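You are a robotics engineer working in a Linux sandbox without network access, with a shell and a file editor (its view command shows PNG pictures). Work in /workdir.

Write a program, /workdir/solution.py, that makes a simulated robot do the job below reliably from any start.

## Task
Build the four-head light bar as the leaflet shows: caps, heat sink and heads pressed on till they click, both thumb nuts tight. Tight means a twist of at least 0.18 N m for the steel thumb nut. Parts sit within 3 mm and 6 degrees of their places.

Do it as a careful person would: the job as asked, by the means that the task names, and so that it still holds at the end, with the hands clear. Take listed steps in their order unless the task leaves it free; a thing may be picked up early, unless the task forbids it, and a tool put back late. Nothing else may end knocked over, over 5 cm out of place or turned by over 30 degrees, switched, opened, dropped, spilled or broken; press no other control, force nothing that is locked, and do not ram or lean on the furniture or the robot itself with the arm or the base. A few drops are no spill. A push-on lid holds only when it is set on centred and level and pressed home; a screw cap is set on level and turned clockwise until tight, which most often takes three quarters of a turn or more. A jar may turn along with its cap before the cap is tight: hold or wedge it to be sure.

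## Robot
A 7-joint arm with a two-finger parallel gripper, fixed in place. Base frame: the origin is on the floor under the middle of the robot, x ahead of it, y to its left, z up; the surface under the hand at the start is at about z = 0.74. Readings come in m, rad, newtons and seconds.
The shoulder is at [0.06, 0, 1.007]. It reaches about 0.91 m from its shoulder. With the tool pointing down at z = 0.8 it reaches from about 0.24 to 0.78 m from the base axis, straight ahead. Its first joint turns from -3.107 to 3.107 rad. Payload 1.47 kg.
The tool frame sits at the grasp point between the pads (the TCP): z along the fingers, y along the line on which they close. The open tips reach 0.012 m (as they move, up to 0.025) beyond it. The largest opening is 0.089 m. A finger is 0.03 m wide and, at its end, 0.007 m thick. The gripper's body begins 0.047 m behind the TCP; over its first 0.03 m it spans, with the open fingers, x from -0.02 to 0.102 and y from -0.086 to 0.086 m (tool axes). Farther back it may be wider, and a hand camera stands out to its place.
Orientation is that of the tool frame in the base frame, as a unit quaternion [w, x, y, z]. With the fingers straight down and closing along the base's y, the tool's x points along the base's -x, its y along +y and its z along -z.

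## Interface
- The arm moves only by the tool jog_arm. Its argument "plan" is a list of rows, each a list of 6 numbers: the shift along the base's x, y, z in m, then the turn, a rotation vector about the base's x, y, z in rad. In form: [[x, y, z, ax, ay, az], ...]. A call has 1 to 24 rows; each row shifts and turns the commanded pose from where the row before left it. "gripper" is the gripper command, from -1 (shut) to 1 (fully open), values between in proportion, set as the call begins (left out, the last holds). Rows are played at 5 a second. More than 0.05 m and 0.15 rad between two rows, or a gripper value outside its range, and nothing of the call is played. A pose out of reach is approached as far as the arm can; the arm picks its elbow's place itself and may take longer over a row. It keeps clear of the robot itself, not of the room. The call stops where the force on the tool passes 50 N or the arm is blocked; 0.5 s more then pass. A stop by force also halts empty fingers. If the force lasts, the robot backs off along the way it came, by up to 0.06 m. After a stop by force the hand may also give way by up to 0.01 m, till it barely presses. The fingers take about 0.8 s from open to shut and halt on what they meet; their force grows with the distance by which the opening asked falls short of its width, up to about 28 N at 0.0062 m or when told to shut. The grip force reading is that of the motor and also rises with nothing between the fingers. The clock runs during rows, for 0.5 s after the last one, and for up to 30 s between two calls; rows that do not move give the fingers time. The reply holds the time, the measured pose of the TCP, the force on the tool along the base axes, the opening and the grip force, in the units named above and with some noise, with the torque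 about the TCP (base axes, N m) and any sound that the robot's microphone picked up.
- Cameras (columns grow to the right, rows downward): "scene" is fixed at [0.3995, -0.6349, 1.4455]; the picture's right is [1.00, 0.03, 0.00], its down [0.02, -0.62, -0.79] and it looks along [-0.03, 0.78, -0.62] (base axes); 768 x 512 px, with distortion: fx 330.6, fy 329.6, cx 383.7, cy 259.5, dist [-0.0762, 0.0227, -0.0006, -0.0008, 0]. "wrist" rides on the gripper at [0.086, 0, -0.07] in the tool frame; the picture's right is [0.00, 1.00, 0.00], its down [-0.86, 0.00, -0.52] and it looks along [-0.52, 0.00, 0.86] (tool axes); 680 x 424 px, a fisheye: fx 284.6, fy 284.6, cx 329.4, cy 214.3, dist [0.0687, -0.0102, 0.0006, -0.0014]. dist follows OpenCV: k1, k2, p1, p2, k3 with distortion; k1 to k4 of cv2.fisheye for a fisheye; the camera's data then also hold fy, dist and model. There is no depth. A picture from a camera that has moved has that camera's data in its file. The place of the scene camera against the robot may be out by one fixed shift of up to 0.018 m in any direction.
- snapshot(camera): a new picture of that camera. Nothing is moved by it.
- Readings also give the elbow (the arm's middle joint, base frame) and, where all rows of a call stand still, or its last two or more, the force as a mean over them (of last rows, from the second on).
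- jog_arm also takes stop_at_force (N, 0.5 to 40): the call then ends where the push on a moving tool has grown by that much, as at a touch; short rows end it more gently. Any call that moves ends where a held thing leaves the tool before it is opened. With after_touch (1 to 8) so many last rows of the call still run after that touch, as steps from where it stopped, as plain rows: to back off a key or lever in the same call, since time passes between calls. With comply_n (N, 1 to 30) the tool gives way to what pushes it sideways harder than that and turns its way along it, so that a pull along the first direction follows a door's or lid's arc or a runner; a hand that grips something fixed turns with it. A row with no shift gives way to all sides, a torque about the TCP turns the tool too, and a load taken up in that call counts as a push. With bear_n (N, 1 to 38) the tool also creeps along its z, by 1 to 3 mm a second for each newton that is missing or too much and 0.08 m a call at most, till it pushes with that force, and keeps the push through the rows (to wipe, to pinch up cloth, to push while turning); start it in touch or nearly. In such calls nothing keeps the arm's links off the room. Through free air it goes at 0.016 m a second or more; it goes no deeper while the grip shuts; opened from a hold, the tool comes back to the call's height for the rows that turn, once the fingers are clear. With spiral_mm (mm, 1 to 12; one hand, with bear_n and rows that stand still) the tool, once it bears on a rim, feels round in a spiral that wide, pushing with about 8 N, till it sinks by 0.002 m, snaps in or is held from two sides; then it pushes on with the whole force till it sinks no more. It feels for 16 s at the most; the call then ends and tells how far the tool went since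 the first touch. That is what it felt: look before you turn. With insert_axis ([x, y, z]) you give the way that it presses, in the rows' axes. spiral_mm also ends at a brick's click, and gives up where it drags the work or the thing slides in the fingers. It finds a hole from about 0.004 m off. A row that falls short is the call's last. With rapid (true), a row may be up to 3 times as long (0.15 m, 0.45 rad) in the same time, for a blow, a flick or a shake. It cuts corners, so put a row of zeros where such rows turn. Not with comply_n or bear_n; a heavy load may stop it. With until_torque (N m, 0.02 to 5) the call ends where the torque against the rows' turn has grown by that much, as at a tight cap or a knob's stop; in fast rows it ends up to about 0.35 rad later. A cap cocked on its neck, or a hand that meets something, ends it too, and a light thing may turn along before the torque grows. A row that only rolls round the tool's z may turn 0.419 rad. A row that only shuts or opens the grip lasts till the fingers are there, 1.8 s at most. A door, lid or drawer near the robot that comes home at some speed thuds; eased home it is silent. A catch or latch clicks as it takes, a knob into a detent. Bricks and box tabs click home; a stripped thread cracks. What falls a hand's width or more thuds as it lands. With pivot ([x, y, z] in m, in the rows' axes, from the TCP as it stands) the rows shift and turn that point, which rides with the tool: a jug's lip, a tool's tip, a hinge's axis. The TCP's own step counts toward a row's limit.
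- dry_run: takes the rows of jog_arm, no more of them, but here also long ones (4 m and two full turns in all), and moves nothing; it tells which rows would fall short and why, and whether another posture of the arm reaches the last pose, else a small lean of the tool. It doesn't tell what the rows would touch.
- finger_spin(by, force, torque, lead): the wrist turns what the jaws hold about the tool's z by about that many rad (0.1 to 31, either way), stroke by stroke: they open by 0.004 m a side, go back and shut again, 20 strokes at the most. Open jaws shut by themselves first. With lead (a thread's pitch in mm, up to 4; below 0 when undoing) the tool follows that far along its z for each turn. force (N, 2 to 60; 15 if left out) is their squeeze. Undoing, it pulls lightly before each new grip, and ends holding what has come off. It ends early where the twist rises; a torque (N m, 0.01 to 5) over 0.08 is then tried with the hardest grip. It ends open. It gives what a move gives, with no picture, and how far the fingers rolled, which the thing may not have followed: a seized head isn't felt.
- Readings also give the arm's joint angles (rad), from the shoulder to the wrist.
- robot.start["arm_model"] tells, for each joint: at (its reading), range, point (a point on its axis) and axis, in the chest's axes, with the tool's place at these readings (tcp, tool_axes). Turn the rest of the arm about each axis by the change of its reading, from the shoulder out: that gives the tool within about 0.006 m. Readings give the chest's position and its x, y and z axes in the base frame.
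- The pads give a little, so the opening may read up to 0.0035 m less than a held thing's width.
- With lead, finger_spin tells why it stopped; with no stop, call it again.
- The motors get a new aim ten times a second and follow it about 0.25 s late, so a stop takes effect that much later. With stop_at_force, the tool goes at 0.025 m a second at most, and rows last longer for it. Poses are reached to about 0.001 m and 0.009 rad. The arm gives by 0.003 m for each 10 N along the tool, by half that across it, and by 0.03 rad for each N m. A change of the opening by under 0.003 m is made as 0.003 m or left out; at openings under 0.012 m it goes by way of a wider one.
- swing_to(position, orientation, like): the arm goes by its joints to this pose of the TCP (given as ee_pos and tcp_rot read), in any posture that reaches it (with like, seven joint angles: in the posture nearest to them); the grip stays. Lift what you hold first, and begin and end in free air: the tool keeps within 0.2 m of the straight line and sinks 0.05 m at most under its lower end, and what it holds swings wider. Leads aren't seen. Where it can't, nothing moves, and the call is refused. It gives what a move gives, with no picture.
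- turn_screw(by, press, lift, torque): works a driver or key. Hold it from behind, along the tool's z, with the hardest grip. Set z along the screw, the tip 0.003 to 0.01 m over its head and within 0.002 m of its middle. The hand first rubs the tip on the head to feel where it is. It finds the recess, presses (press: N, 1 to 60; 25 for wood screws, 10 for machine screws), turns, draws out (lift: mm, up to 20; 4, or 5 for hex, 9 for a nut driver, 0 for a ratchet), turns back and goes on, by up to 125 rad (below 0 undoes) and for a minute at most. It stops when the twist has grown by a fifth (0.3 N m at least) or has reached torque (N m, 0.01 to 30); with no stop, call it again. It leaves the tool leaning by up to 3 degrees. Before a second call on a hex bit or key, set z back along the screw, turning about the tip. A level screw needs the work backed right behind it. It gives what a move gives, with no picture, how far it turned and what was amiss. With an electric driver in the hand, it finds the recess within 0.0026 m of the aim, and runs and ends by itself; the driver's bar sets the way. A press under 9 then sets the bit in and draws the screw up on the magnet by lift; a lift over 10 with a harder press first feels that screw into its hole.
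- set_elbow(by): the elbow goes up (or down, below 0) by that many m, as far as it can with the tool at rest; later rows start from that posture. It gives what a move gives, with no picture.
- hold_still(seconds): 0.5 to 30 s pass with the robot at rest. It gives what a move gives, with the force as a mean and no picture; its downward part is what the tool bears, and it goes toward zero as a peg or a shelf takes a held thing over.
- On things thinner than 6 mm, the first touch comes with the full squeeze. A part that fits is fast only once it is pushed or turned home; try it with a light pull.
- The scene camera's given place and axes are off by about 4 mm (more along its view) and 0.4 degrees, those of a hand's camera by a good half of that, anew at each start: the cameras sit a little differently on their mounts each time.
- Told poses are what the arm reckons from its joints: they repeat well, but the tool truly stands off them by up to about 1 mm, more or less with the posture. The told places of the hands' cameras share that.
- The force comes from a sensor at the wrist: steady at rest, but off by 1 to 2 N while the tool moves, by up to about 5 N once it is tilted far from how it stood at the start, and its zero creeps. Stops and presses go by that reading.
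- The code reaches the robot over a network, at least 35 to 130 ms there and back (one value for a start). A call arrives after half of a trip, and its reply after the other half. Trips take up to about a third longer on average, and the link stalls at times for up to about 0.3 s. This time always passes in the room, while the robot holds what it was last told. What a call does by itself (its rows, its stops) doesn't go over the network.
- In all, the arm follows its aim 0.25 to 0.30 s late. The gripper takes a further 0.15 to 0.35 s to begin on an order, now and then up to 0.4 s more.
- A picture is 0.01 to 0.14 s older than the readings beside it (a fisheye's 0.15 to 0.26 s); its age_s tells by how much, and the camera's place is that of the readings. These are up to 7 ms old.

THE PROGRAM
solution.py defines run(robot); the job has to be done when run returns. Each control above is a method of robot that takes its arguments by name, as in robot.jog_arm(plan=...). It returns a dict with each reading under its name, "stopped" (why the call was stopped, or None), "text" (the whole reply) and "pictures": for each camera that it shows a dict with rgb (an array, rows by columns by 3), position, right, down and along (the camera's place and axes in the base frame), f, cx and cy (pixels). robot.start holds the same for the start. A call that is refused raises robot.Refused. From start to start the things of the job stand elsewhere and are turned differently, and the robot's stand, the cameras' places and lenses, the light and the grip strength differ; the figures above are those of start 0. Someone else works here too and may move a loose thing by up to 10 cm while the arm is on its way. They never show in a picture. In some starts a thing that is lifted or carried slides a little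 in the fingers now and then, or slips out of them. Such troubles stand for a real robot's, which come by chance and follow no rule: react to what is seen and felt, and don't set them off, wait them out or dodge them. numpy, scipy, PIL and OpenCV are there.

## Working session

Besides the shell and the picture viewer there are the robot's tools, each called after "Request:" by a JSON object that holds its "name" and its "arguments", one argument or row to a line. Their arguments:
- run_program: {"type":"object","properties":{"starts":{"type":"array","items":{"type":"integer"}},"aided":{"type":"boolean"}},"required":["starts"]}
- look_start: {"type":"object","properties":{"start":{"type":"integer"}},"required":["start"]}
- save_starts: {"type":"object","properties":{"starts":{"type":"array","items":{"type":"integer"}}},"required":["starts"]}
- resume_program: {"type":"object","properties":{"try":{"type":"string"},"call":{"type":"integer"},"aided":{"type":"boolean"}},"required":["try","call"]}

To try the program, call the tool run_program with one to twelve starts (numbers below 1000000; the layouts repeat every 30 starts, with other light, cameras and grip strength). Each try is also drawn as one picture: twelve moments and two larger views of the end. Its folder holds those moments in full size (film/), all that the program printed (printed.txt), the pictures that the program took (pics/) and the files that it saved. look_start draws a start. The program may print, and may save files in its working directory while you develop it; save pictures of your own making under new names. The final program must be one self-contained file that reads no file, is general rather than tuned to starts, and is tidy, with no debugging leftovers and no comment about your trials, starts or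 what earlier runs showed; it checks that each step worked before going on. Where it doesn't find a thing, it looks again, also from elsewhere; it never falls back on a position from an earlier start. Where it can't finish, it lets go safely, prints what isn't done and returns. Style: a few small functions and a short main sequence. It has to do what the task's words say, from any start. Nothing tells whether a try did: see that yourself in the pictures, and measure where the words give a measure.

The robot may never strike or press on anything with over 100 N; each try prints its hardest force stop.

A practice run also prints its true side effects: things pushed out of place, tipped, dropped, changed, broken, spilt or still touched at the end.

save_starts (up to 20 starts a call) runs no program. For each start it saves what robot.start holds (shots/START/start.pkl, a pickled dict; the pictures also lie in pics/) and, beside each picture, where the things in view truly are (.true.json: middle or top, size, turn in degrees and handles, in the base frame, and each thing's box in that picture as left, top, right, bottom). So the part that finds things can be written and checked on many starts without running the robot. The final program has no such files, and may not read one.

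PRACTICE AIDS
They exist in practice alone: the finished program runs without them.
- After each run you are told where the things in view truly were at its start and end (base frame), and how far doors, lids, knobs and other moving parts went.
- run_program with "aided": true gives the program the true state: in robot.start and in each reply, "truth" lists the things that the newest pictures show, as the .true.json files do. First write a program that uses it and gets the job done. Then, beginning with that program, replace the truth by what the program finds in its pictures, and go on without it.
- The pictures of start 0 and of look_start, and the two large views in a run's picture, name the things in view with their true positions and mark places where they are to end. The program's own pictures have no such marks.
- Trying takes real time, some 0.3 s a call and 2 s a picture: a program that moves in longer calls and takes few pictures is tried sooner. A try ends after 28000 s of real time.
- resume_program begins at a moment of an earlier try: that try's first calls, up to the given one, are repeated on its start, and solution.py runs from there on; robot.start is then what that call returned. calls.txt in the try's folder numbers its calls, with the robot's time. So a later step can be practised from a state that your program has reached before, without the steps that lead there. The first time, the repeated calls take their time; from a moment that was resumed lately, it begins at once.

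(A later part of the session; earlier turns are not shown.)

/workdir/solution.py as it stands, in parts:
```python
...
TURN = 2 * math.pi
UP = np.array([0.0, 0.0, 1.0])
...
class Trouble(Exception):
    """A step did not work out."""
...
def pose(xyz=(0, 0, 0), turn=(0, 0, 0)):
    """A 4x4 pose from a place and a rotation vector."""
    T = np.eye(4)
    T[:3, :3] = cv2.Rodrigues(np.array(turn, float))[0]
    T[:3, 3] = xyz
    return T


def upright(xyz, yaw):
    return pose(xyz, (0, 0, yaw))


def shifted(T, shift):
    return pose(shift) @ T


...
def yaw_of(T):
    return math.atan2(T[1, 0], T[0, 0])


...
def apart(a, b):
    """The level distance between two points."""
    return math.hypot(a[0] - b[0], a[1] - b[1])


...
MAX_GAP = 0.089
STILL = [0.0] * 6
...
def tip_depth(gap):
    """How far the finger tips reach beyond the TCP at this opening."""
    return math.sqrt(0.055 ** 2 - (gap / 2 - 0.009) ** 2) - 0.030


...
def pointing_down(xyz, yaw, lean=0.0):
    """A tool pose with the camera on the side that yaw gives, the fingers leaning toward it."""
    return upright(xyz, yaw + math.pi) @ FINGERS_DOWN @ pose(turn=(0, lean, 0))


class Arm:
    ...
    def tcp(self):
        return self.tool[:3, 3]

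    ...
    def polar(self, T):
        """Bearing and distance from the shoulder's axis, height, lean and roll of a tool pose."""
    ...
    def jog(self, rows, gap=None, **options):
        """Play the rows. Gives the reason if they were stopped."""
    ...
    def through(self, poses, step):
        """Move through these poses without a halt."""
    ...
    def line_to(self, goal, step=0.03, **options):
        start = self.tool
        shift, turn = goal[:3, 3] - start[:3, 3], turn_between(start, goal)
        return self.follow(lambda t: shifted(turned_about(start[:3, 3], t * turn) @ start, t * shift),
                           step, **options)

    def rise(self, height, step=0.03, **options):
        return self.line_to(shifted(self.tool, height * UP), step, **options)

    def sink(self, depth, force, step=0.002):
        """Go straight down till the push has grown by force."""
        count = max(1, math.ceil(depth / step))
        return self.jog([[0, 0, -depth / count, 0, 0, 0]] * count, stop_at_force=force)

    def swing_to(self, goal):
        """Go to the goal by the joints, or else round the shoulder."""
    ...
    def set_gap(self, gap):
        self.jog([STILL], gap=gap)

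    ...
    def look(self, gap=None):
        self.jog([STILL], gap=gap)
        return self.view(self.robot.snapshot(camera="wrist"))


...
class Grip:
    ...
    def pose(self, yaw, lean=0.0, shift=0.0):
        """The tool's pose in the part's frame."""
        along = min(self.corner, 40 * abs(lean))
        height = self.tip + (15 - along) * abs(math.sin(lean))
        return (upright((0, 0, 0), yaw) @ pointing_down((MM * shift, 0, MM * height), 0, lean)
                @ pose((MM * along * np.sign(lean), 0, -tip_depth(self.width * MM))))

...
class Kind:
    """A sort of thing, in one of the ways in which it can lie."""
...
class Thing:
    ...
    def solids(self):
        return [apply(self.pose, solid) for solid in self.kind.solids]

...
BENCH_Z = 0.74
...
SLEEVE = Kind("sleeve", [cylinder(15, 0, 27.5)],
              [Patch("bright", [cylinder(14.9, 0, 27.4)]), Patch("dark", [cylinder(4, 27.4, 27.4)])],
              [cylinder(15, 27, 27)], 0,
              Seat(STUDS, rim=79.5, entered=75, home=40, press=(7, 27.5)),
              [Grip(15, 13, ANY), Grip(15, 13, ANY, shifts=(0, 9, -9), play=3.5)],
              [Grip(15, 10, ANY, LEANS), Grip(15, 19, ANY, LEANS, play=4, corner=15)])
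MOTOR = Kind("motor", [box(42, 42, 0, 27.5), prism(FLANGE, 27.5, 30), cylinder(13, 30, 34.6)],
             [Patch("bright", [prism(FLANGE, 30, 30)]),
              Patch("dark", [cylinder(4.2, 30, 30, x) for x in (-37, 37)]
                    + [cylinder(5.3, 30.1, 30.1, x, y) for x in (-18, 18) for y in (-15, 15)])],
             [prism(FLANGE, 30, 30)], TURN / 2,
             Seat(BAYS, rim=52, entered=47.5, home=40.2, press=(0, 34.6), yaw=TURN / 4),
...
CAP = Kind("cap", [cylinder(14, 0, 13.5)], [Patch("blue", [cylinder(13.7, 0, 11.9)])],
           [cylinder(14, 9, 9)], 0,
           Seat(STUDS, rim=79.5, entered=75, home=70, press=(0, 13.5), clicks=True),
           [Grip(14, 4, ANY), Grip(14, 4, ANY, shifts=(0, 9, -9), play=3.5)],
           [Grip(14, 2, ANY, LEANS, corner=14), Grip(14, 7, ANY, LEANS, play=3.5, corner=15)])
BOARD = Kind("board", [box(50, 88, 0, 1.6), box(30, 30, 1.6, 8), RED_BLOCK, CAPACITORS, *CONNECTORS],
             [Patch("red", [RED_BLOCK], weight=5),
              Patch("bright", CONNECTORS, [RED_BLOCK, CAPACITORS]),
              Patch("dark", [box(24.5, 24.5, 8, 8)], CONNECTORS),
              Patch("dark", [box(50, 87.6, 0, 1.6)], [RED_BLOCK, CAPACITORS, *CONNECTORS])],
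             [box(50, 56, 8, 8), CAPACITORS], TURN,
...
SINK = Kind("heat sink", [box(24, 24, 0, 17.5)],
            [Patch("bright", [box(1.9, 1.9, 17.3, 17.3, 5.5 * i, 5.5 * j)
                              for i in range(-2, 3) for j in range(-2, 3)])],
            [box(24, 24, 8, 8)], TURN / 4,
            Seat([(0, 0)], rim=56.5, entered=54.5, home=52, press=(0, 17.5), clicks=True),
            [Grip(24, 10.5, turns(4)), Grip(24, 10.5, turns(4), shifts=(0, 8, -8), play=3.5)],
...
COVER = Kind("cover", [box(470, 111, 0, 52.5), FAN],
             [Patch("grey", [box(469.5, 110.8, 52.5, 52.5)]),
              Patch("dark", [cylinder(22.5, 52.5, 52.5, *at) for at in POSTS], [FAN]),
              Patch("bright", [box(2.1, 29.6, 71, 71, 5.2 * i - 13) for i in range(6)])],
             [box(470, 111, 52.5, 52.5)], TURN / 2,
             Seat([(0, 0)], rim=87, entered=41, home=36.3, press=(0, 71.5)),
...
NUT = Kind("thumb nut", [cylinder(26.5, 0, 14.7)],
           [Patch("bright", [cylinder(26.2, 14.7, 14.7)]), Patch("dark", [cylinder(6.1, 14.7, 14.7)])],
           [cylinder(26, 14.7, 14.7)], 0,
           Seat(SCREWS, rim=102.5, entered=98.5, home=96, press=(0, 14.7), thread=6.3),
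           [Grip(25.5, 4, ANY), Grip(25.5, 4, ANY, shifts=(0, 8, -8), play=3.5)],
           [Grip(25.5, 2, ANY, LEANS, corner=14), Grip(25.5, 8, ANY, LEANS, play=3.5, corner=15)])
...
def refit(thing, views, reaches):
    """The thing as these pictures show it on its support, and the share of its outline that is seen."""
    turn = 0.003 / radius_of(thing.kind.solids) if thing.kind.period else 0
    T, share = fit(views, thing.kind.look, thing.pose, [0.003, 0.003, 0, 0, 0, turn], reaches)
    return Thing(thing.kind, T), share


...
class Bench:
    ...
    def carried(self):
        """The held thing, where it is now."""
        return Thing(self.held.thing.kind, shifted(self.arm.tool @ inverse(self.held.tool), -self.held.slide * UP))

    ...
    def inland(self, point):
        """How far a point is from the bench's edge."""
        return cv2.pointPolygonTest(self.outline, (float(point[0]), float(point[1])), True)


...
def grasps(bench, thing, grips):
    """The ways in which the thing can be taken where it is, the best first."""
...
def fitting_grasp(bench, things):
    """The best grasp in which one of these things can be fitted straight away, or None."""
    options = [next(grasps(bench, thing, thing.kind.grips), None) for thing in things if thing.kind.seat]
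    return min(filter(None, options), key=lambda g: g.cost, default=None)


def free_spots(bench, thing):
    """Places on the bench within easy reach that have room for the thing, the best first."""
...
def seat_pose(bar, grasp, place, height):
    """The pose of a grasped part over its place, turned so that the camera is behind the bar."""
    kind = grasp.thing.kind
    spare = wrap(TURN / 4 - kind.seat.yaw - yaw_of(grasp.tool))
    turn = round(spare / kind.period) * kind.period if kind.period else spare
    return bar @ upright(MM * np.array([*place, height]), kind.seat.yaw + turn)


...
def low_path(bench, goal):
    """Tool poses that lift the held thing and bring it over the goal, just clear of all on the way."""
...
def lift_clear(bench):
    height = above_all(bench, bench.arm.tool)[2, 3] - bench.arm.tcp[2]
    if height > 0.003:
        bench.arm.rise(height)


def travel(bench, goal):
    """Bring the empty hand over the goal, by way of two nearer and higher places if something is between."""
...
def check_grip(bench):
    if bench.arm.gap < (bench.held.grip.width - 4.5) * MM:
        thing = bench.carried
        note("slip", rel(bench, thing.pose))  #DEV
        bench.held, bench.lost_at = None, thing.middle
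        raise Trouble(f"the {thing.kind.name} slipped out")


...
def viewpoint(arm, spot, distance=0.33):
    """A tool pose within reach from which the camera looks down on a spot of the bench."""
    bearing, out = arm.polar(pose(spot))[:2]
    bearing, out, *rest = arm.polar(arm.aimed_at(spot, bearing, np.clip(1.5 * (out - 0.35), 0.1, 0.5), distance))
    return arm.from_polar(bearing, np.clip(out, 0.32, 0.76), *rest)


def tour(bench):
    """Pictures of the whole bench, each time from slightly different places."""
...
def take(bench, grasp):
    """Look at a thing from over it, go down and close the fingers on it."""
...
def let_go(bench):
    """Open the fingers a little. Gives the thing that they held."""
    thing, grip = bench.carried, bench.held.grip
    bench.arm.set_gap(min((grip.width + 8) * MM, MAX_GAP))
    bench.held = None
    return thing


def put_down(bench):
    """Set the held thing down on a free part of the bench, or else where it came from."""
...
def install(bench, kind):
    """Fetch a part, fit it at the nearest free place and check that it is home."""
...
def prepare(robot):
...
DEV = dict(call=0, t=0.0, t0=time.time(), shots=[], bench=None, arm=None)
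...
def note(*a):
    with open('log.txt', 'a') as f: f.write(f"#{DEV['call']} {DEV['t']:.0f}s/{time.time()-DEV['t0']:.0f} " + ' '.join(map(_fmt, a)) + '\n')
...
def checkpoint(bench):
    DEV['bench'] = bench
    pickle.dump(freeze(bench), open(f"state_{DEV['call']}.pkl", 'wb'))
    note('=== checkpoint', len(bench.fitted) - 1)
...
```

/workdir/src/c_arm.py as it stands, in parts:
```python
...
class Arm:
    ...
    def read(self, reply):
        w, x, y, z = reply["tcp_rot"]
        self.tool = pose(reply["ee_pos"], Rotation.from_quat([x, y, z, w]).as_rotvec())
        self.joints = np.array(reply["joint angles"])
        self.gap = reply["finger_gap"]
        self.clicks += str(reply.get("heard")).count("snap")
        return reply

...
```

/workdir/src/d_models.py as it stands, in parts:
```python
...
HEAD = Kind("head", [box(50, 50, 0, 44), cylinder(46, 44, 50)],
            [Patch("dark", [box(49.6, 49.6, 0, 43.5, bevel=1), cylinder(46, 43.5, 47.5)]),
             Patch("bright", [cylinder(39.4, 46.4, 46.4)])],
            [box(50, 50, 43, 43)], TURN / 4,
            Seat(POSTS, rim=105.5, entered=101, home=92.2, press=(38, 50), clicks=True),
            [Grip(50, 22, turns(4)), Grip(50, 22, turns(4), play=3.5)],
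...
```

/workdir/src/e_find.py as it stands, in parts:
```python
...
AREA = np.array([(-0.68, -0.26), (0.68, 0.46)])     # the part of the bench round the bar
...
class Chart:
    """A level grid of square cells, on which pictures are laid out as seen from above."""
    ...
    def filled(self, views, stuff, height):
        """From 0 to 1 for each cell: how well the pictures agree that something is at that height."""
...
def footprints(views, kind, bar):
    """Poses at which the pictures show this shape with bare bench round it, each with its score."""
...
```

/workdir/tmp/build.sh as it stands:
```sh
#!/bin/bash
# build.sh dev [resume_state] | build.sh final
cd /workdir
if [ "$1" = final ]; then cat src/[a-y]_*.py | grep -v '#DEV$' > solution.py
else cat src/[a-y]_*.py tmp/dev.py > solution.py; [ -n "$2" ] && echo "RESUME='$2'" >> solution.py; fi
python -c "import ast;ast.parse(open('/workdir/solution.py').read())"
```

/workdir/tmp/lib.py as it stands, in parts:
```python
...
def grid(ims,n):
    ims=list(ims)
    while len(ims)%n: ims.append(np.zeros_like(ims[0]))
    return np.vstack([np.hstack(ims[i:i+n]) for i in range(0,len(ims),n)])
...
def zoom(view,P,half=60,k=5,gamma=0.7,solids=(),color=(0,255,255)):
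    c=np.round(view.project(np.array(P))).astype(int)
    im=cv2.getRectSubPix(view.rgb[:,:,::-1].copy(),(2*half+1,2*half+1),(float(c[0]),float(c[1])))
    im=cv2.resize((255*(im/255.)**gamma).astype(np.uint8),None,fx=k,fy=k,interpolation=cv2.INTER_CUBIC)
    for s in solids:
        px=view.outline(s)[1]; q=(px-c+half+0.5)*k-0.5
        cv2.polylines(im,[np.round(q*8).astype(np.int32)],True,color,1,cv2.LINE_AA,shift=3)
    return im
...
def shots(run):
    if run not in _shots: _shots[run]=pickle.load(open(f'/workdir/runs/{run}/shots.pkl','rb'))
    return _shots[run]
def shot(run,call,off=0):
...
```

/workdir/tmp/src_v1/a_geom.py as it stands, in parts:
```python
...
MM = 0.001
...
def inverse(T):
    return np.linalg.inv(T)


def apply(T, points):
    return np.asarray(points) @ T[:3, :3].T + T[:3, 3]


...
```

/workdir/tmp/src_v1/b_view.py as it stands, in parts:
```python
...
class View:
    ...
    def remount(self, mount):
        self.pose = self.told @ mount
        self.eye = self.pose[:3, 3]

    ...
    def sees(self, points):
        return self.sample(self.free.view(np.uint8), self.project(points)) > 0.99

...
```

```bash
cd /workdir; cat > tmp/e2.py <<'E'
exec(open('/workdir/tmp/lib.py').read())
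def views_before(run,call,n=4):
    cs=[s['call'] for s in shots(run) if s['call']<=call][-n:]
    return [shot(run,c) for c in cs]
ims=[]
for run,call,p in (('017_start96',153,(-236,81,29)),('017_start107',542,(211,-80,24))):
    for v in views_before(run,call):
        ims.append(zoom(v,apply(v.bar,np.array(p)*MM),half=90,k=2))
cv2.imwrite('tmp/l.png',grid(ims,4))
E
python tmp/e2.py; for r in 81 62 67 60; do echo == $r; grep -E "TROUBLE" runs/016_start$r/log.txt | cut -c1-100|head -5; done
```

```text
== 81
#344 586s/1085 TROUBLE the heat sink slipped out
#374 617s/1146 TROUBLE no heat sink is to be seen
#404 660s/1219 TROUBLE no heat sink is to be seen
#434 708s/1294 TROUBLE no heat sink is to be seen
#464 754s/1375 TROUBLE no heat sink is to be seen
== 62
#50 84s/203 TROUBLE the arm was stopped on its way: the held thing left the tool; the commanded pose
== 67
#102 177s/348 TROUBLE the fingers didn't get hold of the sleeve
#429 728s/1281 TROUBLE the cover slipped out
== 60
#354 633s/1189 TROUBLE the board is no longer where it was
#439 792s/1644 TROUBLE the heat sink doesn't go into its place
#509 911s/1859 TROUBLE the cover slipped out
#674 1498s/3524 TROUBLE the head doesn't go into its place
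```

View /workdir/tmp/l.png

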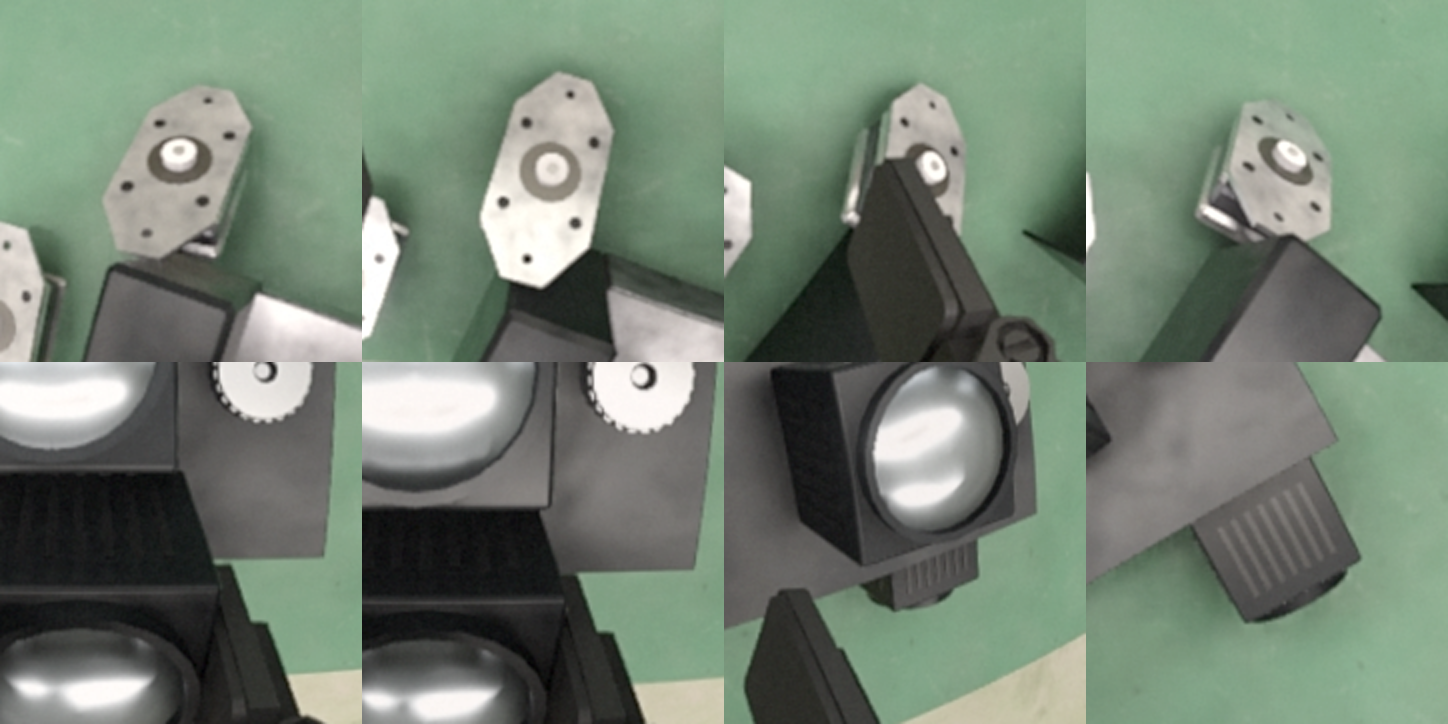

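```bash
cd /workdir; cat > tmp/e3.py <<'E'
exec(open('/workdir/tmp/lib.py').read())
run='017_start98'
S=shots(run); calls=[s['call'] for s in S][:13]
bar=[s for s in S if s['state']][0]['state']['fitted'][0][1]; mount=[s for s in S if s['state']][0]['mount']
vs=[shot(run,c) for c in calls]
for v in vs: v.remount(mount)
P=np.array([0.317,0.203,0.74+0.03]); print(apply(inverse(bar),P)/MM)
ims=[zoom(v,P,half=70,k=2) for v in vs if v.sees(P[None])[0]]
chart=Chart(bar,AREA,0.002); f=chart.filled(vs,'part',0.043)
im=cv2.cvtColor((f[::-1]*255).astype(np.uint8),cv2.COLOR_GRAY2BGR); im=cv2.resize(im,None,fx=2,fy=2)
g=grid(ims,5); 
im=cv2.resize(im,(g.shape[1],int(im.shape[0]*g.shape[1]/im.shape[1])))
cv2.imwrite('tmp/l.png',np.vstack([g,im]))
for sc,T in footprints(vs,HEAD,bar): print(round(sc,2),np.round(apply(inverse(bar),T[:3,3])/MM))
E
python tmp/e3.py; head -3 runs/017_start98/log.txt | cut -c1-900
```

```text
[  81.52248099 -167.35153549   28.66899976]
0.46 [  86. -152.    0.]
0.36 [-218.  -30.    0.]
0.36 [-326.  -18.    0.]
0.69 [448.  -4.   0.]
0.39 [-676.    0.    0.]
0.5 [-474.   78.    0.]
0.66 [342.  84.   0.]
0.37 [202. 120.   0.]
0.45 [-222.  154.    0.]
0.83 [274. 172.   0.]
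0.46 [-374.  174.    0.]
0.46 [-402.  176.    0.]
0.43 [196. 182.   0.]
0.37 [676. 346.   0.]
0.4 [-138.  400.    0.]
0.47 [-480.  458.    0.]
0.48 [518. 458.   0.]
#39 52s/187 short leaflet [65, 394] (0.54, 0.94); peg strip [-105, -105] (0.85, 0.6); cover [-9, 138] (0.8, 0.58); motor [-479, 70] (0.89, 1.0); thumb nut [-245, -173] (0.82, 1.0); thumb nut [29, -95] (0.82, 0.99); motor [-388, 178] (0.82, 0.98); sleeve [-164, -179] (0.72, 0.98); sleeve [-1, -150] (0.7, 0.96); sleeve [-243, -121] (0.69, 0.94); cap [-132, -184] (0.65, 0.97); cap [133, -107] (0.73, 0.86); head [449, -3] (0.69, 0.91); heat sink [247, -85] (0.68, 0.9); sleeve [167, -136] (0.69, 0.85); head [341, 83] (0.66, 0.85); head [275, 172] (0.83, 0.69); cap [370, 16] (0.75, 0.69); board [-327, -16] (0.66, 0.72); cap [130, 238] (0.64, 0.4)
#69 103s/266 stock peg strip [-105, -105] (0.85, 0.74); cover [-9, 138] (0.79, 0.71); leaflet [65, 394] (0.54, 0.97); motor [-478, 70] (0.88, 0.99); thumb nut [29, -95] (0.82, 0.99); motor [-388, 178] (0.82, 0.99); thumb nut [-245, -173] (0.82, 0.98); sleeve [-164, -179] (0.71, 1.0); sleeve [-1, -150] (0.7, 0.98); sleeve [-243, -121] (0.71, 0.96); heat sink [247, -85] (0.69, 0.96); cap [-132, -184] (0.65, 0.97); head [341, 83] (0.68, 0.91); head [449, -3] (0.69, 0.88); cap [133, -108] (0.72, 0.84); sleeve [167, -136] (0.7, 0.86); cap [370, 17] (0.77, 0.78); head [275, 172] (0.78, 0.66); cap [129, 238] (0.68, 0.69); board [-327, -16] (0.64, 0.72)
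#69 103s/266 === checkpoint 0
```

View /workdir/tmp/l.png

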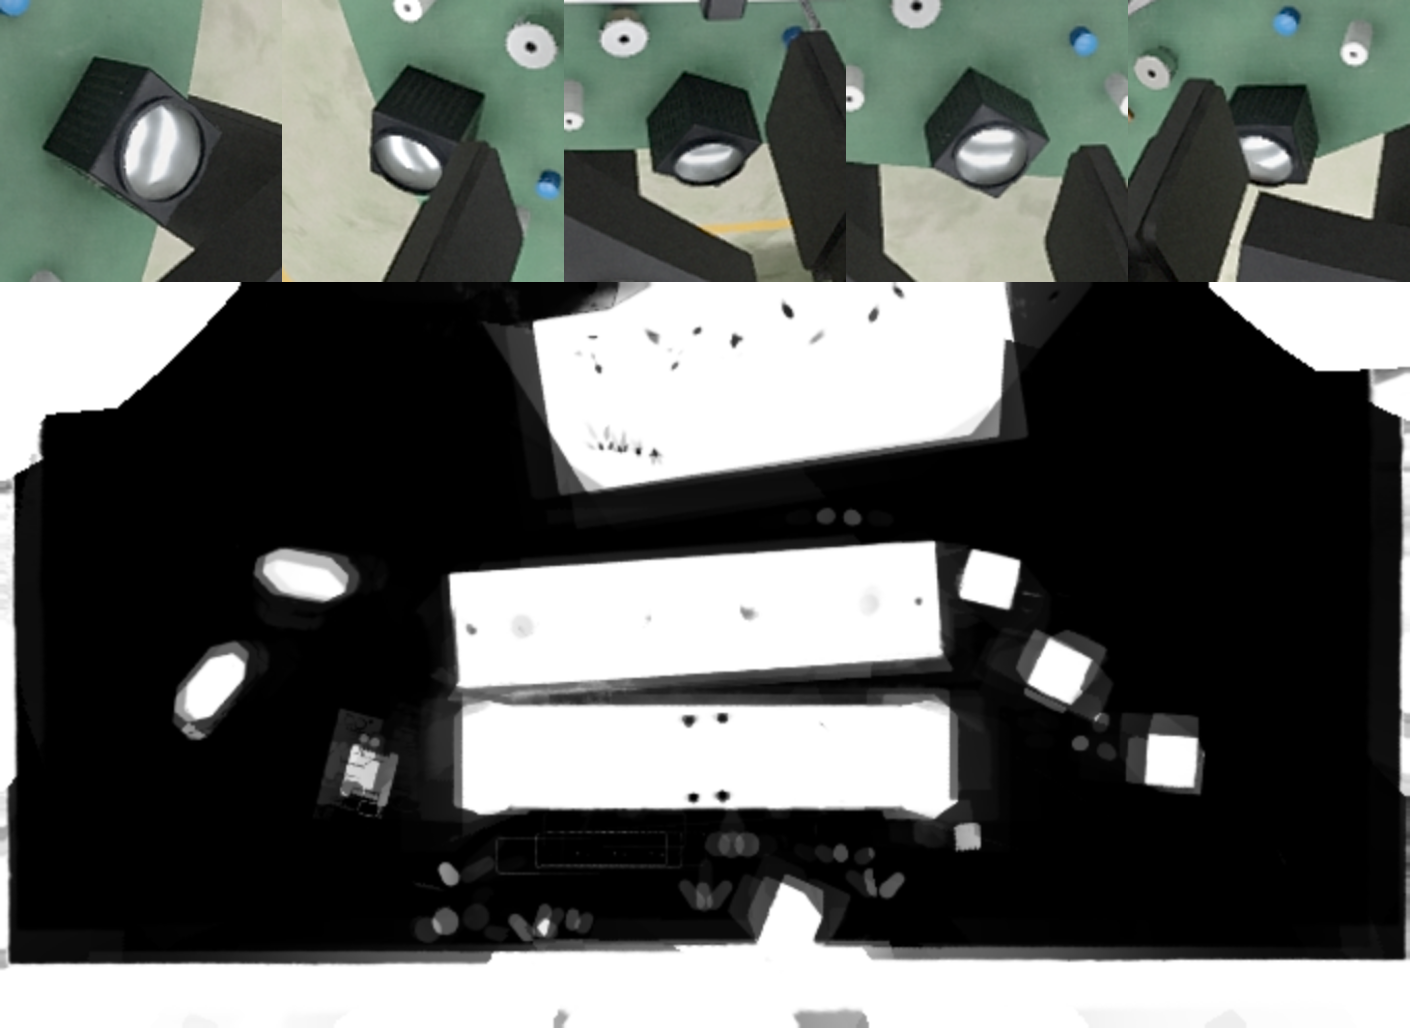

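```bash
cd /workdir; cp -r src tmp/src_v2; cat > tmp/exp_drop.py <<'E'

# ================================================================ data collection
def close_views(bench, spot):
    for dx, dy in ((0.07, 0.0), (-0.05, 0.06), (-0.05, -0.06)):
        try:
            travel(bench, viewpoint(bench.arm, spot + bench.bar[:3, :3] @ (dx, dy, 0), 0.2)); bench.arm.look(MAX_GAP)
        except Trouble as t: note('close_views', t)
def truth_near(bench, kind, spot):
    key = {'sleeve': 'sleeve', 'motor': 'motor', 'cap': 'cap', 'board': 'board', 'heat sink': 'sink', 'thumb nut': 'nut', 'head': 'head'}[kind.name]
    c = [x for x in DEV['shots'][-1]['truth'] or [] if x['name'].endswith(key) and not any(t.kind is kind and apart(t.middle, x['centre']) < 0.008 for t in bench.things)]
    return min(c, key=lambda x: apart(x['centre'], spot), default=None)
def after_drop(bench, kind, spot):
    arm = bench.arm; bench.held = None
    arm.jog([STILL] * 5)
    travel(bench, viewpoint(arm, np.r_[spot[:2], BENCH_Z], 0.33)); arm.look(MAX_GAP)
    x = truth_near(bench, kind, spot)
    if not x: note('DROP lost', kind.name); return
    c = np.array(x['centre']); first = DEV['call']
    close_views(bench, c)
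    note('DROP', kind.name, '|', first, DEV['call'], '|', np.round(apply(inverse(bench.bar), c) / MM), x['tilt'], x['yaw'])
    T = upright(c - kind.solids[0].mean(0), math.radians(x['yaw']))
    bench.loose.append(Thing(Kind('junk', [s for s in kind.solids], []), T))
def any_take(bench, kind):
    things = [t for t in bench.loose if t.kind is kind]
    g = fitting_grasp(bench, things)
    if not g:
        g = next((g for t in things for g in grasps(bench, t, t.kind.other_grips)), None)
    if not g: raise Trouble('no grasp')
    take(bench, g)
def drop_on_bar(bench, kind, rng):
    arm = bench.arm
    any_take(bench, kind)
    place = np.array(kind.seat.places[rng.integers(len(kind.seat.places))], float)
    place += (rng.uniform(-30, 30), rng.uniform(-28, 28) if place[1] == 0 else -np.sign(place[1]) * rng.uniform(-12, 20))
    goal = seat_pose(bench.bar, bench.held, place, kind.seat.rim + 20) @ bench.held.tool
    path = low_path(bench, goal)
    arm.through(path, 0.024); check_grip(bench)
    spot = bench.carried.middle
    a = rng.uniform(0, TURN)
    arm.jog([[0.008 * math.cos(a), 0.008 * math.sin(a), 0, 0, 0, 0]] * 3, gap=min(MAX_GAP, (bench.held.grip.width + 10) * MM))
    after_drop(bench, kind, spot)
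def tip_on_bench(bench, kind, rng, lean):
    arm = bench.arm
    any_take(bench, kind)
    spots = [p for p in free_spots(bench, bench.held.thing) if apart(p, arm.shoulder) > 0.52 and bench.inland(p) > 0.09 and abs(apply(inverse(bench.bar), p)[0]) > 0.36]
    spot = spots[0]
    bearing = arm.polar(pose(spot))[0]
    lift_clear(bench); arm.rise(0.05)
    high = max(arm.tcp[2], BENCH_Z + 0.2)
    arm.swing_to(pointing_down((*spot[:2], high), bearing, 0.3))
    arm.line_to(pointing_down((*spot[:2], high + 0.03 * (lean > 1.6)), bearing, lean))
    if lean < 1.6: arm.line_to(pointing_down((*spot[:2], BENCH_Z + 0.03 + 0.045 * lean), bearing, lean), stop_at_force=8)
    arm.set_gap(MAX_GAP); arm.jog([STILL] * 3)
    arm.line_to(pointing_down((*spot[:2], high + 0.03), bearing, lean))
    arm.line_to(pointing_down((*spot[:2], high), bearing, 0.3))
    after_drop(bench, kind, spot)
def head_press(bench):
    arm = bench.arm
    g = fitting_grasp(bench, [t for t in bench.loose if t.kind is HEAD])
    if not g: return
    th = g.thing; travel(bench, g.pose)
    th.pose = refit(th, [arm.look(MAX_GAP)], HEAD.reaches)[0].pose
    for gap, force in ((0, 4), (0, 32), (0.028, 4), (0.028, 32), (0.038, 4)):
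        goal = pointing_down(apply(th.pose, (0.05 + tip_depth(gap)) * UP), yaw_of(arm.tool))
        arm.line_to(shifted(goal, 0.02 * UP)); arm.set_gap(gap); arm.jog([STILL])
        arm.sink(0.03 + force * 0.0003, force)
        note('PRESS', gap, force, (arm.tcp - goal[:3, 3]) / MM, arm.gap / MM)
        arm.rise(0.015)
def _run(robot):
    n = int(os.getcwd().split('start')[-1].split('/')[0]) if 'start' in os.getcwd() else int(abs(robot.start['ee_pos'][0]) * 1e4)
    rng = np.random.default_rng(n); note('seed', n, os.getcwd())
    bench = prepare(robot); checkpoint(bench)
    B, T, F = 'bar', 'tip', 'fit'
    jobs = [[(B, SLEEVE), (B, SLEEVE), (B, SLEEVE), (B, MOTOR), (T, CAP, 1.3), (T, NUT, 1.5), (T, SINK, 1.4), (T, HEAD, 1.4), (T, NUT, 2.1)],
            [(F, MOTOR), (B, BOARD), (B, CAP), (B, CAP), (B, CAP), (B, SINK), (T, MOTOR, 1.4), (T, HEAD, 2.1), (T, CAP, 2.1)],
            [(F, COVER), (B, NUT), (B, HEAD), (B, NUT), (B, HEAD), (B, HEAD), (T, SINK, 2.1), (T, BOARD, 2.0), (T, MOTOR, 2.1)]][n % 3]
    if n % 3 == 0:
        try: head_press(bench)
        except Trouble as t: note('TROUBLE', t)
    for job in jobs:
        try:
            if job[0] == F: install(bench, job[1])
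            elif job[0] == B: drop_on_bar(bench, job[1], rng)
            else: tip_on_bench(bench, job[1], rng, job[2])
        except (Trouble, IndexError) as t:
            note('TROUBLE', job[0], job[1].name, t)
            if bench.held:
                try: put_down(bench)
                except Trouble:
                    if bench.held: let_go(bench)
        checkpoint(bench)
        if job is jobs[5]:
            first = DEV['call']
            for x, y in ((-0.2, -0.04), (-0.07, -0.04), (0.07, -0.04), (0.2, -0.04), (0.2, 0.08), (0.07, 0.08), (-0.07, 0.08), (-0.2, 0.08)):
                try: travel(bench, viewpoint(bench.arm, apply(bench.bar, (x, y, 0.05)), 0.22)); bench.arm.look(MAX_GAP)
                except Trouble as t: note('row', t)
            note('ROW', first, DEV['call'])
    first = DEV['call']; tour(bench); note('TOUR', first, DEV['call'])
E
bash tmp/build.sh dev; cat tmp/exp_drop.py >> solution.py; python -c "import ast;ast.parse(open('/workdir/solution.py').read())"
```

```text
(no output)
```

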